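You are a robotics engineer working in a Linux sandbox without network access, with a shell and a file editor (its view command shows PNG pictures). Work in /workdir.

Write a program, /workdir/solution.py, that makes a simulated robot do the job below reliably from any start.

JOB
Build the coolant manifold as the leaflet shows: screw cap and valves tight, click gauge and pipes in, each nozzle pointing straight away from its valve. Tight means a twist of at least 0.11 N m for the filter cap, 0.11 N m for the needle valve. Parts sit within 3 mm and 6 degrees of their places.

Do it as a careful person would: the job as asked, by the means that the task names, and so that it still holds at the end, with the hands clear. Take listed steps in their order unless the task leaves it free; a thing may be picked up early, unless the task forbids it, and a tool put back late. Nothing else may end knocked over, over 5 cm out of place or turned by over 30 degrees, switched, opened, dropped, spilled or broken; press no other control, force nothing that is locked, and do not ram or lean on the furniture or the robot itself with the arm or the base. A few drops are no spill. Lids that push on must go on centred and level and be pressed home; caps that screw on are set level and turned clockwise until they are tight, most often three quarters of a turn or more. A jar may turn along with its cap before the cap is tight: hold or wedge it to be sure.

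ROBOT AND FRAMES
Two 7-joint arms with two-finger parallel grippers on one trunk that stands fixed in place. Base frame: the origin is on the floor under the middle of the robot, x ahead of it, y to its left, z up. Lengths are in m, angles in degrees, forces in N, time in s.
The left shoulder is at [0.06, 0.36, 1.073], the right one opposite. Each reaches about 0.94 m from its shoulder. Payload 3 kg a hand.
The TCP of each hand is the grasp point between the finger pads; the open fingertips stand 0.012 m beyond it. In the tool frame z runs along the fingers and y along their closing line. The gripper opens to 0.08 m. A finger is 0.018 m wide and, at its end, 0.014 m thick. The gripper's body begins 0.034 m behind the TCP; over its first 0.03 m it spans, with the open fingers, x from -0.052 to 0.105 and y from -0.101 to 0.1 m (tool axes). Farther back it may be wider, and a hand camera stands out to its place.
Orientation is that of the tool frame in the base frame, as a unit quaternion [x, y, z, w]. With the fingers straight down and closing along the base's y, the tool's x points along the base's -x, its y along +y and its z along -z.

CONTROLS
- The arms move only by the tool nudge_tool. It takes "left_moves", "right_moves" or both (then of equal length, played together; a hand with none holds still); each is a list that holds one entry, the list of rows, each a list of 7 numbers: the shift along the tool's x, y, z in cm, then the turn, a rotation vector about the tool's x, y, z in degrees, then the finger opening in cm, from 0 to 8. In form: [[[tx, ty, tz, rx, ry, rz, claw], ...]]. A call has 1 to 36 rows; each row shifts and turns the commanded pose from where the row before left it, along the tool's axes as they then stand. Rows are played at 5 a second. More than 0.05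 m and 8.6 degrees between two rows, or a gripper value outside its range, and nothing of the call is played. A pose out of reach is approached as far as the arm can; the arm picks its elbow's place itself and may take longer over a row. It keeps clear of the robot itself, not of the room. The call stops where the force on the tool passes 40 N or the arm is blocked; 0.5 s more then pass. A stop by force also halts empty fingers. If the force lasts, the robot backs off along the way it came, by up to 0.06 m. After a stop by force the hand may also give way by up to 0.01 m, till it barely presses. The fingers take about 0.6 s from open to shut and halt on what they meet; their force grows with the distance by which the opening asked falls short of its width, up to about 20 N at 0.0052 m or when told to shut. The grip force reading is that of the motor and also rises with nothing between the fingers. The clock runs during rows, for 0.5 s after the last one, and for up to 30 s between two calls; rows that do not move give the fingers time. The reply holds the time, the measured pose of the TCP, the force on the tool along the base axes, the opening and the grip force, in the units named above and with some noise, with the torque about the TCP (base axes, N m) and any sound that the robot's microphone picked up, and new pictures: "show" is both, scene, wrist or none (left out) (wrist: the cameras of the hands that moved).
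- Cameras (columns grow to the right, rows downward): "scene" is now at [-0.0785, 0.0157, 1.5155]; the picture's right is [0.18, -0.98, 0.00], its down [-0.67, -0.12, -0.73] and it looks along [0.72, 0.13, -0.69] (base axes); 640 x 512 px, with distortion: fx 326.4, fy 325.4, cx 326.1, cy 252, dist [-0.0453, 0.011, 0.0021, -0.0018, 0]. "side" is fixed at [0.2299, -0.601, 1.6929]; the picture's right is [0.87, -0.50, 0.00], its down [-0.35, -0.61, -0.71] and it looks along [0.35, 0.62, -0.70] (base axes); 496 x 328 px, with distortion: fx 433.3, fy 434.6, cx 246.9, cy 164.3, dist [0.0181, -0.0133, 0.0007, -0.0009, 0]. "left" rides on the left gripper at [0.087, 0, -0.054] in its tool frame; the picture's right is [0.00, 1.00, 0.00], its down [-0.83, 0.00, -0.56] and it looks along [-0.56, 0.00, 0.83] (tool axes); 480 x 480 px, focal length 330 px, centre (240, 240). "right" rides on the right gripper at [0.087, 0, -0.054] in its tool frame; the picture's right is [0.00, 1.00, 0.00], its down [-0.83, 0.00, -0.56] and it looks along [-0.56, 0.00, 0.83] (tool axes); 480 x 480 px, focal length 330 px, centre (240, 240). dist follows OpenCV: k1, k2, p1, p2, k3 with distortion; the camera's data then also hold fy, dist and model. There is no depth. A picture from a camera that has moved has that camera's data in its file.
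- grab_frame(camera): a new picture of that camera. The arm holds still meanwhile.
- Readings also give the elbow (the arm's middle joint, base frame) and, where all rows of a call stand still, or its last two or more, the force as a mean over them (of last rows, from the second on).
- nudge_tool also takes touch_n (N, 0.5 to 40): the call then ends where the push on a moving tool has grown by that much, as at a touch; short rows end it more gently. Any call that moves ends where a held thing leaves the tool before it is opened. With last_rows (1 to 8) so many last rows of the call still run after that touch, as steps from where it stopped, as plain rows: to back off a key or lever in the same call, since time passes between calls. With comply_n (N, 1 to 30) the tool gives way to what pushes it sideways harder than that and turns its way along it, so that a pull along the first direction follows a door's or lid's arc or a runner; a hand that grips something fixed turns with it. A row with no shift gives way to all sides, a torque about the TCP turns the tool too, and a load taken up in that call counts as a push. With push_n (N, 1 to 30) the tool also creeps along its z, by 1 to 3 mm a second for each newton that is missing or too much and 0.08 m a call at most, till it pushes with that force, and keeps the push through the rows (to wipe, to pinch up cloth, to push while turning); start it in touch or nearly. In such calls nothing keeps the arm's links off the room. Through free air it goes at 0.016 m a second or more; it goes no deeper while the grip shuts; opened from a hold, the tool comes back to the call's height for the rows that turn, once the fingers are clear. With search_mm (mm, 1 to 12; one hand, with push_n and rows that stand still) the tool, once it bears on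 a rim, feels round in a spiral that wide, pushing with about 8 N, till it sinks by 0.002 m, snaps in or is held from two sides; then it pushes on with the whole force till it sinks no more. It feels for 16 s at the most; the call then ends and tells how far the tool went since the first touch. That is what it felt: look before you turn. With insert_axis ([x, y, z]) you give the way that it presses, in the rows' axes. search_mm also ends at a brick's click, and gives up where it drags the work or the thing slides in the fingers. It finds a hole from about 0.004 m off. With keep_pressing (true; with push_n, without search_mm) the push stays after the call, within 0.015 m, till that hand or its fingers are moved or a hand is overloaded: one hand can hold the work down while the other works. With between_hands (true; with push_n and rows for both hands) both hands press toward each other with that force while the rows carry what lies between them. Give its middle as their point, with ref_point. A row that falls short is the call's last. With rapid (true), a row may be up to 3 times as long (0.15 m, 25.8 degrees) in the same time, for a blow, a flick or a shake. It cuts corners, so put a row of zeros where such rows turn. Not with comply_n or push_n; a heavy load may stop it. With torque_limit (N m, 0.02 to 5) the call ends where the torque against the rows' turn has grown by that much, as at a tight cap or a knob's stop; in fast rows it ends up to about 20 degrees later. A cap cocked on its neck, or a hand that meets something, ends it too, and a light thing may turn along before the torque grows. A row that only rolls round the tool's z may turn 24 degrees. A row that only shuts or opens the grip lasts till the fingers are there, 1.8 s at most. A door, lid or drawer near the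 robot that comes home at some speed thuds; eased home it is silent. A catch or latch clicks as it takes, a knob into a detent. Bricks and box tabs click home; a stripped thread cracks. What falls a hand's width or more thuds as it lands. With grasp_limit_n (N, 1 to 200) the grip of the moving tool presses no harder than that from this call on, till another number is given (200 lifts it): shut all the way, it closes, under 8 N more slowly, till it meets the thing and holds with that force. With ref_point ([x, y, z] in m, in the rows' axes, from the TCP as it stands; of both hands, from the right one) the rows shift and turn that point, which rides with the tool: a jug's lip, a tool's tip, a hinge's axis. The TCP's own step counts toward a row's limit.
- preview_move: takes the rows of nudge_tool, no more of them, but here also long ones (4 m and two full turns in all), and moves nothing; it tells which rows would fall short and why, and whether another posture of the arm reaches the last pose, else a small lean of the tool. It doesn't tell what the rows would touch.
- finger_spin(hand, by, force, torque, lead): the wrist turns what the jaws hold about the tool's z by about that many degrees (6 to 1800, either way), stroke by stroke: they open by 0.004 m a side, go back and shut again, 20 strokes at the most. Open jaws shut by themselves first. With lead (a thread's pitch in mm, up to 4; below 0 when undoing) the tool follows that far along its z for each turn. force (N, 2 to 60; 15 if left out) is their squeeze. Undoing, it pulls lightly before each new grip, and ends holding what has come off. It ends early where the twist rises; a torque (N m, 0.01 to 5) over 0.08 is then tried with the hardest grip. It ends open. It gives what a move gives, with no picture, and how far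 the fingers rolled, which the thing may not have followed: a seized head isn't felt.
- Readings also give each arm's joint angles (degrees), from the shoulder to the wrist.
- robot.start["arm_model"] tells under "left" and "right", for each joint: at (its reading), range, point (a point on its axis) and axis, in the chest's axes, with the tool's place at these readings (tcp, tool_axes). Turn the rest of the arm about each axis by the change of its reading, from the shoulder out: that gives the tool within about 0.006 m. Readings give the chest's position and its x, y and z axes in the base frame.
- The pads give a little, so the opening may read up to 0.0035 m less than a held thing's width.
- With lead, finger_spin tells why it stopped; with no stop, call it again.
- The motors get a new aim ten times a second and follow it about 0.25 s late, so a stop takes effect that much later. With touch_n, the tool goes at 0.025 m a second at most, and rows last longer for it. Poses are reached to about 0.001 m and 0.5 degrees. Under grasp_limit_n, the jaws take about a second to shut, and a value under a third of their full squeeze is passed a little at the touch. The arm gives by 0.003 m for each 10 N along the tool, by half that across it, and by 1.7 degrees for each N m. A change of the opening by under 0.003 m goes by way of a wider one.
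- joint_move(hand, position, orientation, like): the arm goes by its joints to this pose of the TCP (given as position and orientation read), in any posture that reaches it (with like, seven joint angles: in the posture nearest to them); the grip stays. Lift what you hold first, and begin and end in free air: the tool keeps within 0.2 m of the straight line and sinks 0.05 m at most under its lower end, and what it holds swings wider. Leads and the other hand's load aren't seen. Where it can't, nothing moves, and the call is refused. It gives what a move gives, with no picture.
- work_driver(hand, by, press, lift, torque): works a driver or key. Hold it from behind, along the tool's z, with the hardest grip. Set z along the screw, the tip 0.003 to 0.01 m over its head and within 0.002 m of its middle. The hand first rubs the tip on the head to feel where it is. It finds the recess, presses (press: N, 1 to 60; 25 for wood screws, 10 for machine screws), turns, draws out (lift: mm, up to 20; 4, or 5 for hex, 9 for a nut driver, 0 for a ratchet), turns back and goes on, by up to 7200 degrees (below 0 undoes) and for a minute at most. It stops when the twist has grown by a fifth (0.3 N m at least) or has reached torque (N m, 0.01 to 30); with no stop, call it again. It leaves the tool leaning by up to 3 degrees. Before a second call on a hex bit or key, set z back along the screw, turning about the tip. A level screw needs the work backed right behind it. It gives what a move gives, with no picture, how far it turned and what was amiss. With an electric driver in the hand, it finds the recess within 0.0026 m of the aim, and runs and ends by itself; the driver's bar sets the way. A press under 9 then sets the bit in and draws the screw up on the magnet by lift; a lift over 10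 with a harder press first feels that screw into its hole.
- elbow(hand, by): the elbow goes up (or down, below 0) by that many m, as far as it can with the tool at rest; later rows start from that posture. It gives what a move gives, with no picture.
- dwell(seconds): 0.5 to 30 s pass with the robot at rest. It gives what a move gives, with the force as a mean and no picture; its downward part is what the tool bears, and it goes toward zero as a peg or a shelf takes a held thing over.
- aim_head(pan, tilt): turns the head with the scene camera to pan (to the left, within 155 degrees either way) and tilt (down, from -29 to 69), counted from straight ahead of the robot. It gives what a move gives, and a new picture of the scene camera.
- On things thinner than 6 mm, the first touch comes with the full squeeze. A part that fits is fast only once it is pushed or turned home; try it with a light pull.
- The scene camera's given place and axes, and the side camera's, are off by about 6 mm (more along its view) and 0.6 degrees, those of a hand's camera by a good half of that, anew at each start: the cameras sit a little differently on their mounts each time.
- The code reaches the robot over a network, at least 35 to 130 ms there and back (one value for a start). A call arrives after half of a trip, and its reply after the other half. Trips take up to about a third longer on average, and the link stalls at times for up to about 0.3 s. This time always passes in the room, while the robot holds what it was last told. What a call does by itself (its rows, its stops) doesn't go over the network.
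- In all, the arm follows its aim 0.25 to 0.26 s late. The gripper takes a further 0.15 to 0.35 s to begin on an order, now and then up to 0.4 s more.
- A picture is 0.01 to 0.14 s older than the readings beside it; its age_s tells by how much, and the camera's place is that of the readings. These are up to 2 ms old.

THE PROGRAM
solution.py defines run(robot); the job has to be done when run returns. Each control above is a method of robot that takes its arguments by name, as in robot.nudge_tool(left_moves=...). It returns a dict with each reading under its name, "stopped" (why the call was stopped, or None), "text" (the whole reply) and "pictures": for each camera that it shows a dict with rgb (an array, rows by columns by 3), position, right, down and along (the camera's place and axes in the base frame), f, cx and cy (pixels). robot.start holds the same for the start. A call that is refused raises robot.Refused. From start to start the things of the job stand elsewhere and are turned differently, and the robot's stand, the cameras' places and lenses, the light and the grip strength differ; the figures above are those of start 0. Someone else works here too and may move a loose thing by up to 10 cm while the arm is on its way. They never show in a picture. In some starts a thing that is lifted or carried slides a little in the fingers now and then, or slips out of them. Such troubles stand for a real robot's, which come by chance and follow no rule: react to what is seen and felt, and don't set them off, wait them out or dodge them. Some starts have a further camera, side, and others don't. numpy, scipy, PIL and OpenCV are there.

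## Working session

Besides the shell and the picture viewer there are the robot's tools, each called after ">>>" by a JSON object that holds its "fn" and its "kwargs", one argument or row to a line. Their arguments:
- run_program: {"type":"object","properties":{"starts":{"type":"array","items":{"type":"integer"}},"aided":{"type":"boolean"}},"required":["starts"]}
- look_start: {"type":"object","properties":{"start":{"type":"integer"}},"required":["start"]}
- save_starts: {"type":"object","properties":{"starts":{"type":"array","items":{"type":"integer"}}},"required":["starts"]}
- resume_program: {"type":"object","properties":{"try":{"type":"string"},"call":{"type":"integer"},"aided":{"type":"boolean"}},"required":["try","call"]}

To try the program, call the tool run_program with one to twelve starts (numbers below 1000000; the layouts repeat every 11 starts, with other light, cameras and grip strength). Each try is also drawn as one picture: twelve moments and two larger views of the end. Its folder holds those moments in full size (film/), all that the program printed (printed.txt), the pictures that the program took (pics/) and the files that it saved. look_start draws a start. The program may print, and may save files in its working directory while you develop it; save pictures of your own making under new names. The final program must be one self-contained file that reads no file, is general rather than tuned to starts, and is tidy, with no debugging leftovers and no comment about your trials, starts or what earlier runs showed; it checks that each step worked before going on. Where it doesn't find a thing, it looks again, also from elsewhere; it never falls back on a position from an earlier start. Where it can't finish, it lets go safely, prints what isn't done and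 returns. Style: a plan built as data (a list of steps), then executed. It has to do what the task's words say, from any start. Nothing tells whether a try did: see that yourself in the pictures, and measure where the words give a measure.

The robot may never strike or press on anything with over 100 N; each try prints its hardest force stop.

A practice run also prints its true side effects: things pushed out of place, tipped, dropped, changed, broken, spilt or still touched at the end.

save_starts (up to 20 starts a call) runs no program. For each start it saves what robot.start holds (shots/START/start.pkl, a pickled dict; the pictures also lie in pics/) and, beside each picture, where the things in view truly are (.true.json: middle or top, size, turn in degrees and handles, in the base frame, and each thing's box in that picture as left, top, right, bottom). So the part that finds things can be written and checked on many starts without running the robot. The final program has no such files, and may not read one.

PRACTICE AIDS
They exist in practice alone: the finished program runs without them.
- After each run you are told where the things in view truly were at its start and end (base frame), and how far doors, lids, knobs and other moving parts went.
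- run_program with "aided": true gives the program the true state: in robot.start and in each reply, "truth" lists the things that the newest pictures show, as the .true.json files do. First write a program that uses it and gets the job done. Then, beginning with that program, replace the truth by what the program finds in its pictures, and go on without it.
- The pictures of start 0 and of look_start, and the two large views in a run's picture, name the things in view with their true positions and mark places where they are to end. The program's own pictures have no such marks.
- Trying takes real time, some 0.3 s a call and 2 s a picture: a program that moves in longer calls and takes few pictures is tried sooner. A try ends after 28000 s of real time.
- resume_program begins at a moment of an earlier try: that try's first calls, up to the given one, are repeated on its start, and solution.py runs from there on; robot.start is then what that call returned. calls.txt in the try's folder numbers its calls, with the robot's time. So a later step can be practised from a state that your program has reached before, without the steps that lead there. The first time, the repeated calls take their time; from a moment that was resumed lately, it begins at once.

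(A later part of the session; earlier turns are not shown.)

```bash
cd /workdir; cat src/15_shapes.py src/25_plan.py
```

```text
# ---------------------------------------------------------------- what the things look like

HUES = {"red": (-3, 16), "copper": (-37, 16), "brass": (-74, 18), "blue": (122, 30)}
COLOURS = list(HUES) + ["white", "steel"]
WHITE = COLOURS.index("white")


class Shape:
    """Round rods of one colour each, and the outline of a flat top with its holes.

    A rod is a row of its two ends, its radius and its colour. A mark is a row of a point on an
    outline and the direction to its brighter side.
    """

    def __init__(self, rods=(), marks=()):
        self.rods = np.array(rods, float).reshape(-1, 8)
        self.marks = np.array(marks, float).reshape(-1, 6)
        self.ends = self.rods[:, :6].reshape(-1, 2, 3)
        self.radius, self.colour = self.rods[:, 6], self.rods[:, 7].astype(int)
        self.length = np.linalg.norm(self.ends[:, 1] - self.ends[:, 0], axis=1)
        self.axis = unit(self.ends[:, 1] - self.ends[:, 0])

    def __add__(self, other):
        return Shape(np.vstack([self.rods, other.rods]), np.vstack([self.marks, other.marks]))

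    def placed(self, frame):
        return Shape(np.hstack([carry(frame, self.ends).reshape(-1, 6), self.rods[:, 6:]]),
                     np.hstack([carry(frame, self.marks[:, :3]), self.marks[:, 3:] @ frame[:3, :3].T]))

    def above(self, height):
        """What shows of an upright shape that is sunk to this height."""
        rods = self.rods[self.ends[:, :, 2].max(1) > height + 0.1 * MM].copy()
        rods[:, 2] = np.maximum(rods[:, 2], height)
        return Shape(rods)

    def rims(self, spacing):
        """Points round the ends of the rods, each with its tangent and its rod."""
        rows = [np.zeros((0, 7))]
        for index, (ends, axis, radius) in enumerate(zip(self.ends, self.axis, self.radius)):
            count = int(np.clip(2 * np.pi * radius / spacing, 8, 90))
            spokes = toward(np.arange(count) * 360.0 / count) @ swing(UP + 1e-6 * AHEAD, axis).T
            rows += [np.c_[end + radius * spokes, np.cross(axis, spokes), [index] * count] for end in ends]
        return np.vstack(rows)

    def flanks(self, eye, spacing):
        """Likewise the lines along which an eye's rays graze the rods."""
        rows = [np.zeros((0, 7))]
        for index, (ends, axis, radius) in enumerate(zip(self.ends, self.axis, self.radius)):
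            off = eye - ends[0] - axis * (axis @ (eye - ends[0]))
            near = min(1.0, radius / np.linalg.norm(off))
            count = max(1, round(self.length[index] / spacing * np.linalg.norm(off) / np.linalg.norm(eye - ends[0])))
            line = ends[0] + (np.arange(count)[:, None] + 0.5) / count * (ends[1] - ends[0])
            for side in (-1, 1):
                spoke = near * unit(off) + side * math.sqrt(1 - near * near) * np.cross(axis, unit(off))
                rows.append(np.c_[line + radius * spoke, [axis] * count, [index] * count])
        return np.vstack(rows)

    def cast(self, eye, rays):
        """The first rod that each ray meets, or -1."""
        if not len(self.rods):
            return np.full(len(rays), -1)
        start = eye - self.ends[:, 0]
        height, climb = np.sum(start * self.axis, 1), rays @ self.axis.T + 1e-9
        a = np.maximum(1 - climb ** 2, 1e-9)
        b = rays @ start.T - height * climb
        square = b * b - a * (np.sum(start * start, 1) - height ** 2 - self.radius ** 2)
        root = np.sqrt(np.maximum(square, 0))
        caps = np.stack([-height / climb, (self.length - height) / climb])
        enter, leave = np.maximum((-b - root) / a, caps.min(0)), np.minimum((-b + root) / a, caps.max(0))
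        hit = (square > 0) & (enter < leave) & (enter > 0)
        return np.where(hit.any(1), np.where(hit, enter, np.inf).argmin(1), -1)

    def skin(self, spacing=5 * MM):
        """Points all over the rods, for keeping clear of them."""
        rims = self.rims(spacing)
        points = [self.ends.reshape(-1, 3)]
        for index, length in enumerate(self.length):
            low, high = np.split(rims[rims[:, 6] == index, :3], 2)
            points += [low + share * (high - low) for share in np.linspace(0, 1, 2 + int(length / (2 * spacing)))]
        return np.vstack(points)


def rod(start, end, diameter, colour):
    return [*np.multiply(start, MM), *np.multiply(end, MM), diameter / 2 * MM, COLOURS.index(colour)]


def stack(*layers):
    """Rods on one upright axis, each given as bottom, top, diameter (in mm) and colour."""
    return Shape([rod((0, 0, low), (0, 0, high), diameter, colour) for low, high, diameter, colour in layers])


def pipe_shape(height):
    """A stem with a collar, a bend toward x, and the nozzle."""
    arm, bend = height - 5.6, 18.0
    arc = [(bend * (1 - math.cos(a)), 0, arm - bend * (1 - math.sin(a))) for a in np.linspace(0, math.pi / 2, 6)]
    way = [(0, 0, 30.5)] + arc + [(38, 0, arm)]
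    nozzle = ((38, 43.5, 11.2), (43.5, 50, 7), (50, 53.5, 5.4))
    return (stack((0, 20.5, 7.5, "copper"), (20.5, 30.5, 13.2, "brass"))
            + Shape([rod(a, b, 7.5, "copper") for a, b in zip(way, way[1:])])
            + Shape([rod((a, 0, arm), (b, 0, arm), diameter, "brass") for a, b, diameter in nozzle]))


def hole_marks(place, diameter):
    spokes = toward(np.arange(0, 360, 15.0))
    return Shape(marks=np.hstack([place + spokes * diameter / 2, spokes]))


def plate_marks(size):
    rows = []
    for across, along in ((0, 1), (1, 0)):
        for spot in np.arange(-size[along] / 2 + 8 * MM, size[along] / 2 - 6 * MM, 6 * MM):
            for side in (-1, 1):
                normal = np.eye(3)[across] * side
                rows.append([*(normal * size[across] / 2 + np.eye(3)[along] * spot + UP * size[2]), *-normal])
    return Shape(marks=rows)


class Part:
    """A kind of part. Its frame lies at the middle of its foot, z up its axis.

    rests tells for each tilt at which it can rest on the table which of its rods catches the eye.
    grip is the point where the pads take it, and width is the opening that then reads (in mm).
    spare lists other holds for when it lies: a point, the axis of the closing line, and the width.
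    """

    def __init__(self, name, shape, rests, grip, width, spare):
        self.name, self.shape, self.grip, self.width = name, shape, np.multiply(grip, MM), width * MM
        self.spare = [(np.multiply(point, MM), axis, across * MM) for point, axis, across in spare]
        self.points = shape.skin()
        self.box = np.array([self.points.min(0), self.points.max(0)])
        self.bent = "pipe" in name
        self.rests = [(pose([0, 0, TABLE_Z - (self.points @ turn(AHEAD, tilt)[2]).min()], turn(AHEAD, tilt)), key)
                      for tilt, key in rests.items()]


class Plate:
    """A kind of flat, bright thing. Its frame lies on the table under its middle."""

    def __init__(self, name, size, on_top=Shape(), beside=Shape()):
        self.name, self.size = name, np.array(size) * MM
        self.shape = plate_marks(self.size) + on_top
        xs, ys = (np.linspace(-half, half, int(half / (4 * MM))) for half in self.size[:2] / 2)
        top = np.stack(np.meshgrid(xs, ys, self.size[2:]), -1).reshape(-1, 3)
        self.points = np.vstack([top, plate_marks(self.size * [1, 1, 0.5]).marks[:, :3], (on_top + beside).skin()])
        self.box = np.array([self.points.min(0) * [1, 1, 0], self.points.max(0)])


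VALVE = Part("needle valve", stack((0, 11, 9.6, "brass"), (11, 19.2, 16.8, "brass"), (19.2, 23.8, 7, "steel"),
                                   (23.8, 35.9, 21.4, "red"), (35.9, 36.8, 18.8, "red")),
             {0: 3, 82: 3, 180: 3}, (0, 0, 27.5), 20.1, [((0, 0, 11), 0, 15.6), ((0, 0, 18.4), 2, 36.3)])
GAUGE = Part("pressure gauge", stack((0, 1.7, 5, "brass"), (1.7, 13.5, 6.6, "brass"), (13.5, 35, 15.4, "brass"),
                                     (35, 50.6, 39.8, "steel"), (50.6, 51.9, 38.4, "white")),
             {0: 4, 64: 2, 90: 2, 180: 2}, (0, 0, 42.5), 39.2, [((0, 0, 20), 0, 14.4), ((0, 0, 26), 2, 51.5)])
STRAINER = Part("gauze strainer", stack((0, 4.6, 21.2, "white"), (4.6, 42.2, 22.3, "steel"),
                                        (42.2, 46.5, 22.4, "white"), (46.5, 47.8, 19.6, "white")),
                {0: 2, 90: 1}, (0, 0, 42), 21.6, [((0, 0, 24), 0, 21.6), ((0, 0, 6), 0, 21.6), ((0, 0, 24), 2, 47.4)])
CAP = Part("filter cap", stack((0, 7, 38.6, "blue"), (7, 29.6, 39.6, "blue"), (29.6, 31.6, 35, "blue")),
           {0: 1, 90: 1}, (0, 0, 16), 37.6, [((0, 0, 5), 0, 37.6), ((0, 0, 16), 2, 31.2)])
SHORT, MIDDLE, TALL = (Part(name + " nozzle pipe", pipe_shape(height), {90: 1, -90: 1}, (4, 0, height - 13), 7.2,
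                            [((0, 0, 42), 0, 7.2), ((0, 0, 8), 0, 7.2), ((27, 0, height - 5.6), 2, 7.2)])
                       for name, height in (("short", 76), ("middle", 100), ("tall", 126)))

BLOCK_BALANCE = -2.0
BLOCK = Plate("manifold block", (230, 64, 30), Shape([rod((-90, 0, 30), (-90, 0, 37.5), 29, "brass")]),
              Shape([rod((-115, 0, 15), (-146, 0, 15), 15, "brass")]))
PIPE_HOLDER = Plate("pipe holder", (170, 70, 27))
VALVE_HOLDER = Plate("valve holder", (200, 60, 20))
HOLES = {(x, y): hole_marks(np.array([x, y, 29.3]) * MM, 10.5 * MM if y > 0 else 8.6 * MM)
         for x, y in [(-40, 0)] + [(x, y) for x in (3, 50, 97) for y in (18, -18)]}


DIAL_GREEN, DIAL_RED = 64.0, -25.0


# ---------------------------------------------------------------- the leaflet's steps

# hole: its place on the block. rim: the height above the table at which a part that is off centre catches.
# rest, home: the height of the part's foot when it is let down and when it is fast (all in mm).
# facing: where the part's x has to point on the block. lead: the thread's pitch in mm.
Step = namedtuple("Step", "title part hole rim rest home fastening facing lead")

PLAN = [
    Step("put the strainer into the neck", STRAINER, (-90, 0), 38, 6, 6, "drop", None, None),
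    Step("screw the filter cap on", CAP, (-90, 0), 38, 35, 30.2, "screw", None, 1.5),
    Step("screw the first valve in", VALVE, (3, 18), 30, 24, 20, "screw", None, 1.0),
    Step("screw the second valve in", VALVE, (50, 18), 30, 24, 20, "screw", None, 1.0),
    Step("screw the third valve in", VALVE, (97, 18), 30, 24, 20, "screw", None, 1.0),
    Step("click the gauge in", GAUGE, (-40, 0), 30, 19, 18, "click", 0, None),
    Step("click the short pipe in", SHORT, (3, -18), 30, 11, 10, "click", -90, None),
    Step("click the middle pipe in", MIDDLE, (50, -18), 30, 11, 10, "click", -90, None),
    Step("click the tall pipe in", TALL, (97, -18), 30, 11, 10, "click", -90, None),
]
TWIST = 0.14


def seat(step, height, facing=None):
    """The part's frame on the block."""
    return pose(np.array([*step.hole, height]) * MM, turn(UP, (step.facing or 0.0) if facing is None else facing))
```

```bash
cd /workdir; cat src/50_build.py
```

```text
# ---------------------------------------------------------------- building

HOVER = 45 * MM


def between_pads(frame, kind, sure):
    """A part's frame on the tool once the pads have centred it and squared it up."""
    if abs(frame[1, 2]) > 0.5:
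        return frame
    z = unit(frame[:3, 2] * [1, 0, 1])
    x = frame[:3, 0] * ([1, 0, 1] if kind.bent and sure else 1)
    x = unit(x - z * (x @ z))
    axes = np.column_stack([x, np.cross(z, x), z])
    touch = UP * inverse(frame)[2, 3]
    return pose(carry(frame, touch) * [1, 0, 1] - axes @ touch, axes)


class Builder(Scout):
    """Does the steps of the plan."""

    def __init__(self, robot):
        super().__init__(robot)
        self.served = []

    # ---- the hand's small moves

    def feel(self, arm, goal, force, step=2.5 * MM):
        """Goes straight to a pose unless it touches something; tells whether it did."""
        stopped = arm.play(arm.rows([goal], step) + arm.still(1), touch_n=force)
        log("feel", str(stopped)[:20], arm.force)
        if stopped and "as much as was asked" not in stopped:
            raise Setback("the %s arm stopped: %s" % (arm.side, stopped))
        return bool(stopped)

    def press(self, arm, force, seconds, **options):
        arm.play(arm.still(round(5 * seconds)), push_n=force, insert_axis=(-UP @ arm.tool[:3, :3]).tolist(), **options)
        log("press", arm.reply["stopped"], arm.force, arm.heard)

    def close_on(self, arm, tool, width, slack=2.5 * MM):
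        """Comes down to a pose with the fingers open and shuts them on something of a known width."""
        arm.settle(raised(tool, arm.tool[2, 3]), 1.2 * MM)
        if self.feel(arm, shifted(tool, 1.5 * MM * UP), 5, 4 * MM):
            raise Setback("the fingers met something on their way down")
        arm.settle(tool)
        if abs(arm.grip(0) - width) > slack:
            raise Setback("the fingers closed to %.1f mm instead of %.1f" % (arm.width / MM, width / MM))

    def let_go(self, arm, play=3.5 * MM, rise=HOVER):
        self.held = None
        arm.grip(arm.width + 2 * play)
        arm.move(shifted(arm.tool, rise * UP), step=0.012)

    # ---- the block

    def grip_block(self, grasp):
        arm, block = grasp.arm, self.bench.block
        on_block = inverse(block.frame) @ grasp.tool
        arm.opening = OPEN
        self.go(arm, shifted(grasp.tool, 0.06 * UP))
        if not self.see_block([arm.look()]):
            raise Setback("the block is not where it was")
        self.close_on(arm, block.frame @ on_block, grasp.width, 3 * MM if grasp.sure else 9 * MM)
        self.held = Held(arm, block, inverse(arm.tool) @ block.frame, grasp.width)

    def release_block(self):
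        arm = self.held.arm
        if lowest((arm.tool @ self.held.frame)[None], BLOCK.box)[0] > 1 * MM:
            self.feel(arm, shifted(arm.tool, (TABLE_Z - 4 * MM - (arm.tool @ self.held.frame)[2, 3]) * UP), 7, 1.5 * MM)
        frame = arm.tool @ self.held.frame
        self.bench.set_block(pose(frame[:3, 3] * [1, 1, 0] + TABLE_Z * UP, turn(UP, heading(frame[:3, 0]))))
        self.let_go(arm, 0.01, 0.06)

    def place_block(self, steps):
        """Sees to it that the block lies where the hands can work on it."""
        bench = self.bench
        goals = bench.block_goals(steps)
        carry_plan = None if goals and goals[0][0] is bench.block.frame else bench.plan_carry(goals)
        staying = [served for frame, served, _ in goals if frame is bench.block.frame]
        if carry_plan:
            grasp, goal, served = carry_plan
            arm = grasp.arm
            log("carry", grasp.cost, goal, grasp.tool, served)
            self.grip_block(grasp)
            arm.move(shifted(arm.tool, BLOCK_LIFT * UP), step=3 * MM)
            log("lifted", arm.force, arm.reply[arm.side + "_ft_torque"])
            self.travel(arm, shifted(goal, BLOCK_LIFT * UP), 0.02, bench.mounted())
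            self.release_block()
            self.served = steps[:served]
            self.find_block()
        elif staying:
            self.served = steps[:staying[0]]
        else:
            pull = bench.plan_pull()
            if not pull:
                raise Setback("there is no way to bring the block within reach")
            grasp, goal = pull
            log("pull", grasp.cost, goal, grasp.tool)
            self.grip_block(grasp)
            grasp.arm.move(shifted(grasp.arm.tool, goal[:3, 3] - grasp.tool[:3, 3]), step=6 * MM)
            self.release_block()
            self.find_block()

    # ---- the parts

    def choose_grasp(self, part, step):
        """A grasp that goes straight to the seat if there is one, else one that gets the part nearer to it."""
        bench = self.bench
        direct = [grasp for grasp in bench.grasps(part) if grasp.sure or step.facing is None]
        plan = bench.transfer(part, direct, bench.seat_frames(step))
        if not part.step and (not plan or plan[0] > 9):
            grasps = bench.grasps(part, spare=True)
            other = bench.transfer(part, grasps, bench.seat_frames(step, True))
            plan = other if other and (not plan or other[0] + 4 < plan[0]) else plan
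            for frames in () if plan else bench.table_frames(part, step):
                plan = plan or bench.transfer(part, grasps, frames)
        return plan and plan[1]

    def take(self, part, step):
        """Measures a part from two sides and picks it up."""
        grasp = self.choose_grasp(part, step)
        if not grasp:
            self.served = []
            raise Setback("there is no way to take the %s" % part.kind.name)
        arm, kind, planned, tool = grasp.arm, part.kind, part.frame, grasp.tool
        if len(self.sightings[arm]) < 2:
            self.calibrate(arm, 0.17)
        views = self.look_at(part.middle, 0.24 if kind.bent else 0.19, 1, arm, unlike=(tool @ CAMERA_MOUNT)[:3, 2])
        for hovering in (False, True):
            if hovering:
                arm.opening = grasp.opening
                self.go(arm, shifted(tool, HOVER * UP))
                views.append(arm.look())
            if views and not self.see_part(part, views):
                return self.find_part(part)
            axis = 0 if abs(planned[2, 2]) > 0.95 else 2
            turned = wrap(heading(part.frame[:3, axis]) - heading(planned[:3, axis]))
            spin = turn(UP, turned if axis or kind.bent else 0.0)
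            grip = carry(inverse(planned), carry(grasp.tool, 4 * MM * UP))
            tool = pose(carry(part.frame, grip) - 4 * MM * spin @ grasp.tool[:3, 2], spin @ grasp.tool[:3, :3])
            tool = shifted(tool, UP * max(0.0, 1.5 * MM - lowest(tool[None], hand_boxes(grasp.opening))[0]))
            if np.linalg.norm(tool[:3, 3] - grasp.tool[:3, 3]) > 8 * MM or abs(turned) > 15:
                return None
        log("grasp", grasp.cost, arm.side, lean_of(tool), grasp.sure, grasp.width)
        self.close_on(arm, tool, grasp.width)
        view, shape = arm.look(), kind.shape.above(part.sunk)
        in_hand = between_pads(inverse(view.tool) @ part.frame, kind, grasp.sure)
        axes = np.column_stack([unit(np.cross(view.tool[:3, 1], UP)), view.tool[:3, 1], UP])
        nozzle_shows = kind.bent and in_hand[0, 0] > 0.3
        frame, quality = fit_shape(shape, view.tool @ in_hand, [view], [0.6, 0.2, 0.1, 0, 0.2, 2 * nozzle_shows],
                                   (2, 1, 0.7), axes, grip)
        log("closed", quality, arm.width, arm.reply[arm.side + "_grip_force"], ((frame - view.tool @ in_hand)[:3, 3] @ axes / MM).round(1), angle_between(frame[:3, 0], (view.tool @ in_hand)[:3, 0]))
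        dump("closed", arm, part, in_hand, view)
        if part.step and self.feel(arm, shifted(arm.tool, 5 * MM * UP), 3, 1 * MM):
            part.fast = True
            return self.let_go(arm)
        self.held = Held(arm, part, inverse(view.tool) @ frame, arm.width, grasp.sure, shape, quality)
        rise = part.sunk + 15 * MM
        part.step, part.sunk = None, 0.0
        return arm.move(shifted(arm.tool, rise * UP), step=6 * MM)

    def tool_for(self, frame):
        return frame @ inverse(self.held.frame)

    def put(self, step):
        """Brings the held part to its seat, or, where that can't be done, to a better place on the table."""
        bench, held = self.bench, self.held
        for any_facing in (False, True) if held.sure or step.facing is None else (True,):
            frames = bench.seat_frames(step, any_facing)
            cost = bench.put_costs(held.arm, held.thing, held.frame, held.width, frames)
            cost += 0.3 * angle_between((frames @ inverse(held.frame))[:, :3, 0], held.arm.tool[:3, 0]) / 180
            if np.isfinite(cost.min()):
                facing = heading((inverse(bench.block.frame) @ frames[cost.argmin()])[:3, 0])
                return self.insert(step, facing, not any_facing)
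        return self.set_down(step)

    def set_down(self, step):
        arm, part, in_hand, width = self.held[:4]
        for frames in self.bench.table_frames(part, step):
            cost = self.bench.put_costs(arm, part, in_hand, width, shifted(frames, 2 * MM * UP))
            if np.isfinite(cost.min()):
                frame = frames[cost.argmin()]
                log("set down", frame)
                self.go(arm, self.tool_for(shifted(frame, 20 * MM * UP)))
                self.see_held(arm.look())
                arm.settle(self.tool_for(shifted(frame, 6 * MM * UP)))
                self.feel(arm, self.tool_for(shifted(frame, -3 * MM * UP)), 1.5, 0.7 * MM)
                part.frame = frame
                return self.let_go(arm, 6 * MM)
        raise Setback("there is no place to put the %s" % part.kind.name)

    def insert(self, step, facing, for_good):
        """Lets the held part down into its hole and, if it is held right for that, makes it fast."""
        bench = self.bench
        arm, part = self.held[:2]
        clear = 20 + (54 if step.part is CAP else step.rim)

        def above(height):
            return self.tool_for(bench.block.frame @ seat(step, height, facing))

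        def foot():
            return ((arm.tool @ self.held.frame)[2, 3] - TABLE_Z) / MM

        self.go(arm, above(clear), step=0.025)
        view, planned = arm.look(), above(0)
        self.see_held(view)
        if not self.see_block([view]):
            return self.find_block()
        if np.linalg.norm((above(0) - planned)[:2, 3]) > 10 * MM:
            return None
        arm.heard = ""
        arm.settle(above(clear - 14), 0.4 * MM)
        touched = self.feel(arm, above(step.rest + (-7 if for_good else 1.5)), 3, 1.5 * MM)
        log("down", foot())
        if touched and for_good and step.rest + 1.5 < foot() < step.rim - 1.5:
            self.press(arm, 7, 3)
        if touched and foot() > step.rest + (1.8 if for_good else 4):
            self.press(arm, 8 if for_good else 2, 2, search_mm=4)
            log("searched", foot(), arm.reply["text"].split("first touch")[-1][:30])
        for force in (10, 16):
            if touched and for_good and step.fastening == "click" and "snap" not in arm.heard and -3 < foot() - step.rest < 4:
                self.press(arm, force, 2)
        log("in", foot(), arm.heard)
        if "snap" not in arm.heard and not -5 < foot() - step.rest < 4:
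            if part.kind.bent and abs(foot() - step.rim) < 7:
                self.gauge_foot(step.rim * MM)
            arm.move(shifted(arm.tool, (clear - foot()) * MM * UP), step=5 * MM)
            raise Setback("the %s doesn't go into its hole" % part.kind.name)
        part.step, part.fast = step, step.fastening == "drop" or "snap" in arm.heard
        self.seat_part(part, step.home if part.fast else step.rest, facing)
        if step.fastening == "screw" and lean_of(arm.tool) < 3:
            self.held = None
            return self.spin(arm, part)
        return self.let_go(arm)

    def gauge_foot(self, height):
        """The held part stands on something of a known height; with a picture, that tells where its foot is."""
        arm = self.held.arm
        view = arm.look()
        self.see_held(view)
        frame, pads = arm.tool @ self.held.frame, arm.tool[:3, 3]
        ray = frame[:3, 3] - view.camera[:3, 3]
        foot = frame[:3, 3] + ray * (TABLE_Z + height - frame[2, 3]) / ray[2]
        log("foot", (foot - frame[:3, 3]) / MM)
        self.held = self.held._replace(frame=inverse(arm.tool) @ pose(foot, swing(frame[:3, 3] - pads, foot - pads) @ frame[:3, :3]))

    def seat_part(self, part, height, facing=None):
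        part.frame = self.bench.block.frame @ seat(part.step, height, facing)
        part.sunk = max(0.0, (38 if part.kind is STRAINER else 30) - height) * MM

    def screw(self, part):
        """Takes a part that sits on its thread with the hand upright, and screws it tight."""
        bench, kind = self.bench, part.kind
        tools = pose(carry(part.frame, kind.grip) + 4 * MM * UP, hand_axes(np.arange(0, 360, 15.0)))
        opening = kind.width + 12 * MM
        costs = np.array([bench.rate(arm, tools, opening, bench.obstacles(part), HOVER) + 0.5 * (arm is not self.busy) for arm in bench.arms])
        if not np.isfinite(costs.min()):
            self.served = []
            raise Setback("the %s is out of reach for screwing" % kind.name)
        side, index = np.unravel_index(costs.argmin(), costs.shape)
        arm, on_block = bench.arms[side], inverse(bench.block.frame) @ tools[index]
        arm.opening = opening
        self.go(arm, shifted(tools[index], HOVER * UP))
        if not self.see_block([arm.look()]):
            return self.find_block()
        self.close_on(arm, bench.block.frame @ on_block, kind.width)
        return self.spin(arm, part)

    def spin(self, arm, part):
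        step = part.step
        for _ in range(3):
            reply = arm.note(self.robot.finger_spin(hand=arm.side, by=1800, force=15, torque=TWIST, lead=step.lead))
            log("spin", reply["stopped"], reply.get("fingers rolled"), reply.get("strokes"), arm.tool[:3, 3], arm.width, arm.heard)
            if reply["stopped"]:
                break
        arm.opening = arm.width
        part.fast = "torque asked for" in str(reply["stopped"])
        self.seat_part(part, step.home if part.fast else step.rest)
        self.let_go(arm, 2 * MM)

    def check(self, part):
        """Looks whether a part sits at its place, and notes how it does sit."""
        bench, step = self.bench, part.step
        views = self.look_at(part.middle, 0.21, 1, self.busy, off_plumb=40.0)
        if not self.see_block(views, without=part):
            self.find_block()
            views = self.look_at(part.middle, 0.21, 1, off_plumb=40.0)
            self.see_block(views, without=part)
        frame, quality = fit_shape(part.kind.shape.above(part.sunk), part.frame, views, [0.3, 0.3, 4, 0, 0, 10 * part.kind.bent], (5, 3, 2, 1, 1))
        log("check", quality, frame, part.frame)
        dump("check", self.busy, part, part.frame, views[0])
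        if quality < GOOD_FIT:
            part.fast = False
            return self.find_part(part)
        part.frame = read_dial(frame, views) if part.kind is GAUGE else frame
        off = inverse(bench.block.frame @ seat(step, step.home)) @ part.frame
        log("off", off[2, 3], heading(off[:3, 0]))
        part.fast &= bool(off[2, 3] < 2.5 * MM)
        if part.fast and part.kind.bent and abs(heading(off[:3, 0])) > 6:
            print("Not right: the %s has clicked in %.0f degrees askew" % (part.kind.name, abs(heading(off[:3, 0]))))
        return None

    def part_for(self, step):
        bench = self.bench
        if self.held:
            return self.held.thing
        own = [part for part in bench.parts if part.step is step]
        loose = [part for part in bench.parts if part.kind is step.part and not part.step]
        hole = carry(bench.block.frame, seat(step, 0)[:3, 3])
        return (own or sorted(loose, key=lambda part: 9 if part.frame is None else np.linalg.norm(part.middle - hole)))[0]

    def advance(self, step):
        """Does the next thing that a step needs; tells whether the step is done."""
        part = self.part_for(step)
        if self.held:
            self.put(step)
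        elif part.frame is None:
            self.find_part(part)
        elif step not in self.served:
            self.place_block(PLAN[PLAN.index(step):])
        elif part.step and step.fastening == "screw":
            self.screw(part)
        else:
            self.take(part, step)
        if part.step and not self.held:
            self.check(part)
        return part.step is step and part.fast

    def recover(self):
        """After a setback: notes what is still in the hand, frees the hand if it is empty, and finds the block."""
        arm = self.busy
        if not arm:
            return
        held = self.held
        arm.grip(0 if held else arm.opening)
        if held and held.thing is self.bench.block:
            self.release_block()
        elif not held or arm.width < held.width - 4 * MM:
            self.let_go(arm, 5 * MM if not held else 0.0)
            if held:
                held.thing.frame = arm.tool @ held.frame
                self.find_part(held.thing)
        self.find_block()

    def persist(self, work):
        """Repeats a piece of work until it is done, recovering from a few setbacks; tells whether it got done."""
        setbacks, upset = 0, False
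        for _ in range(30):
            try:
                if upset:
                    self.recover()
                upset = False
                if work():
                    return True
            except (Setback, self.robot.Refused) as trouble:
                print("  setback: %s" % str(trouble).split(";")[0][:110])
                log("SETBACK", trouble)
                setbacks, upset = setbacks + 1, True
                if setbacks > 5:
                    break
        return False

    def withdraw(self):
        """Puts down whatever is still held, and takes the hand away."""
        arm = self.busy
        for action in (lambda: self.held.thing is self.bench.block and self.release_block(),
                       lambda: self.set_down(PLAN[0]),
                       lambda: self.feel(arm, shifted(arm.tool, (TABLE_Z - arm.tool[2, 3]) * UP), 3)):
            with contextlib.suppress(Setback, self.robot.Refused):
                if self.held:
                    action()
        with contextlib.suppress(Setback, self.robot.Refused):
            if self.held:
                self.let_go(arm)
            if arm:
                self.park(arm)


def run(robot):
    builder = Builder(robot)
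    to_do = list(PLAN)
    if builder.persist(builder.survey):
        while to_do and builder.persist(lambda: builder.advance(to_do[0])):
            log("Done: " + to_do[0].title)
            del to_do[0]
    builder.withdraw()
    if to_do:
        print("Not done: " + "; ".join(step.title for step in to_do))
```

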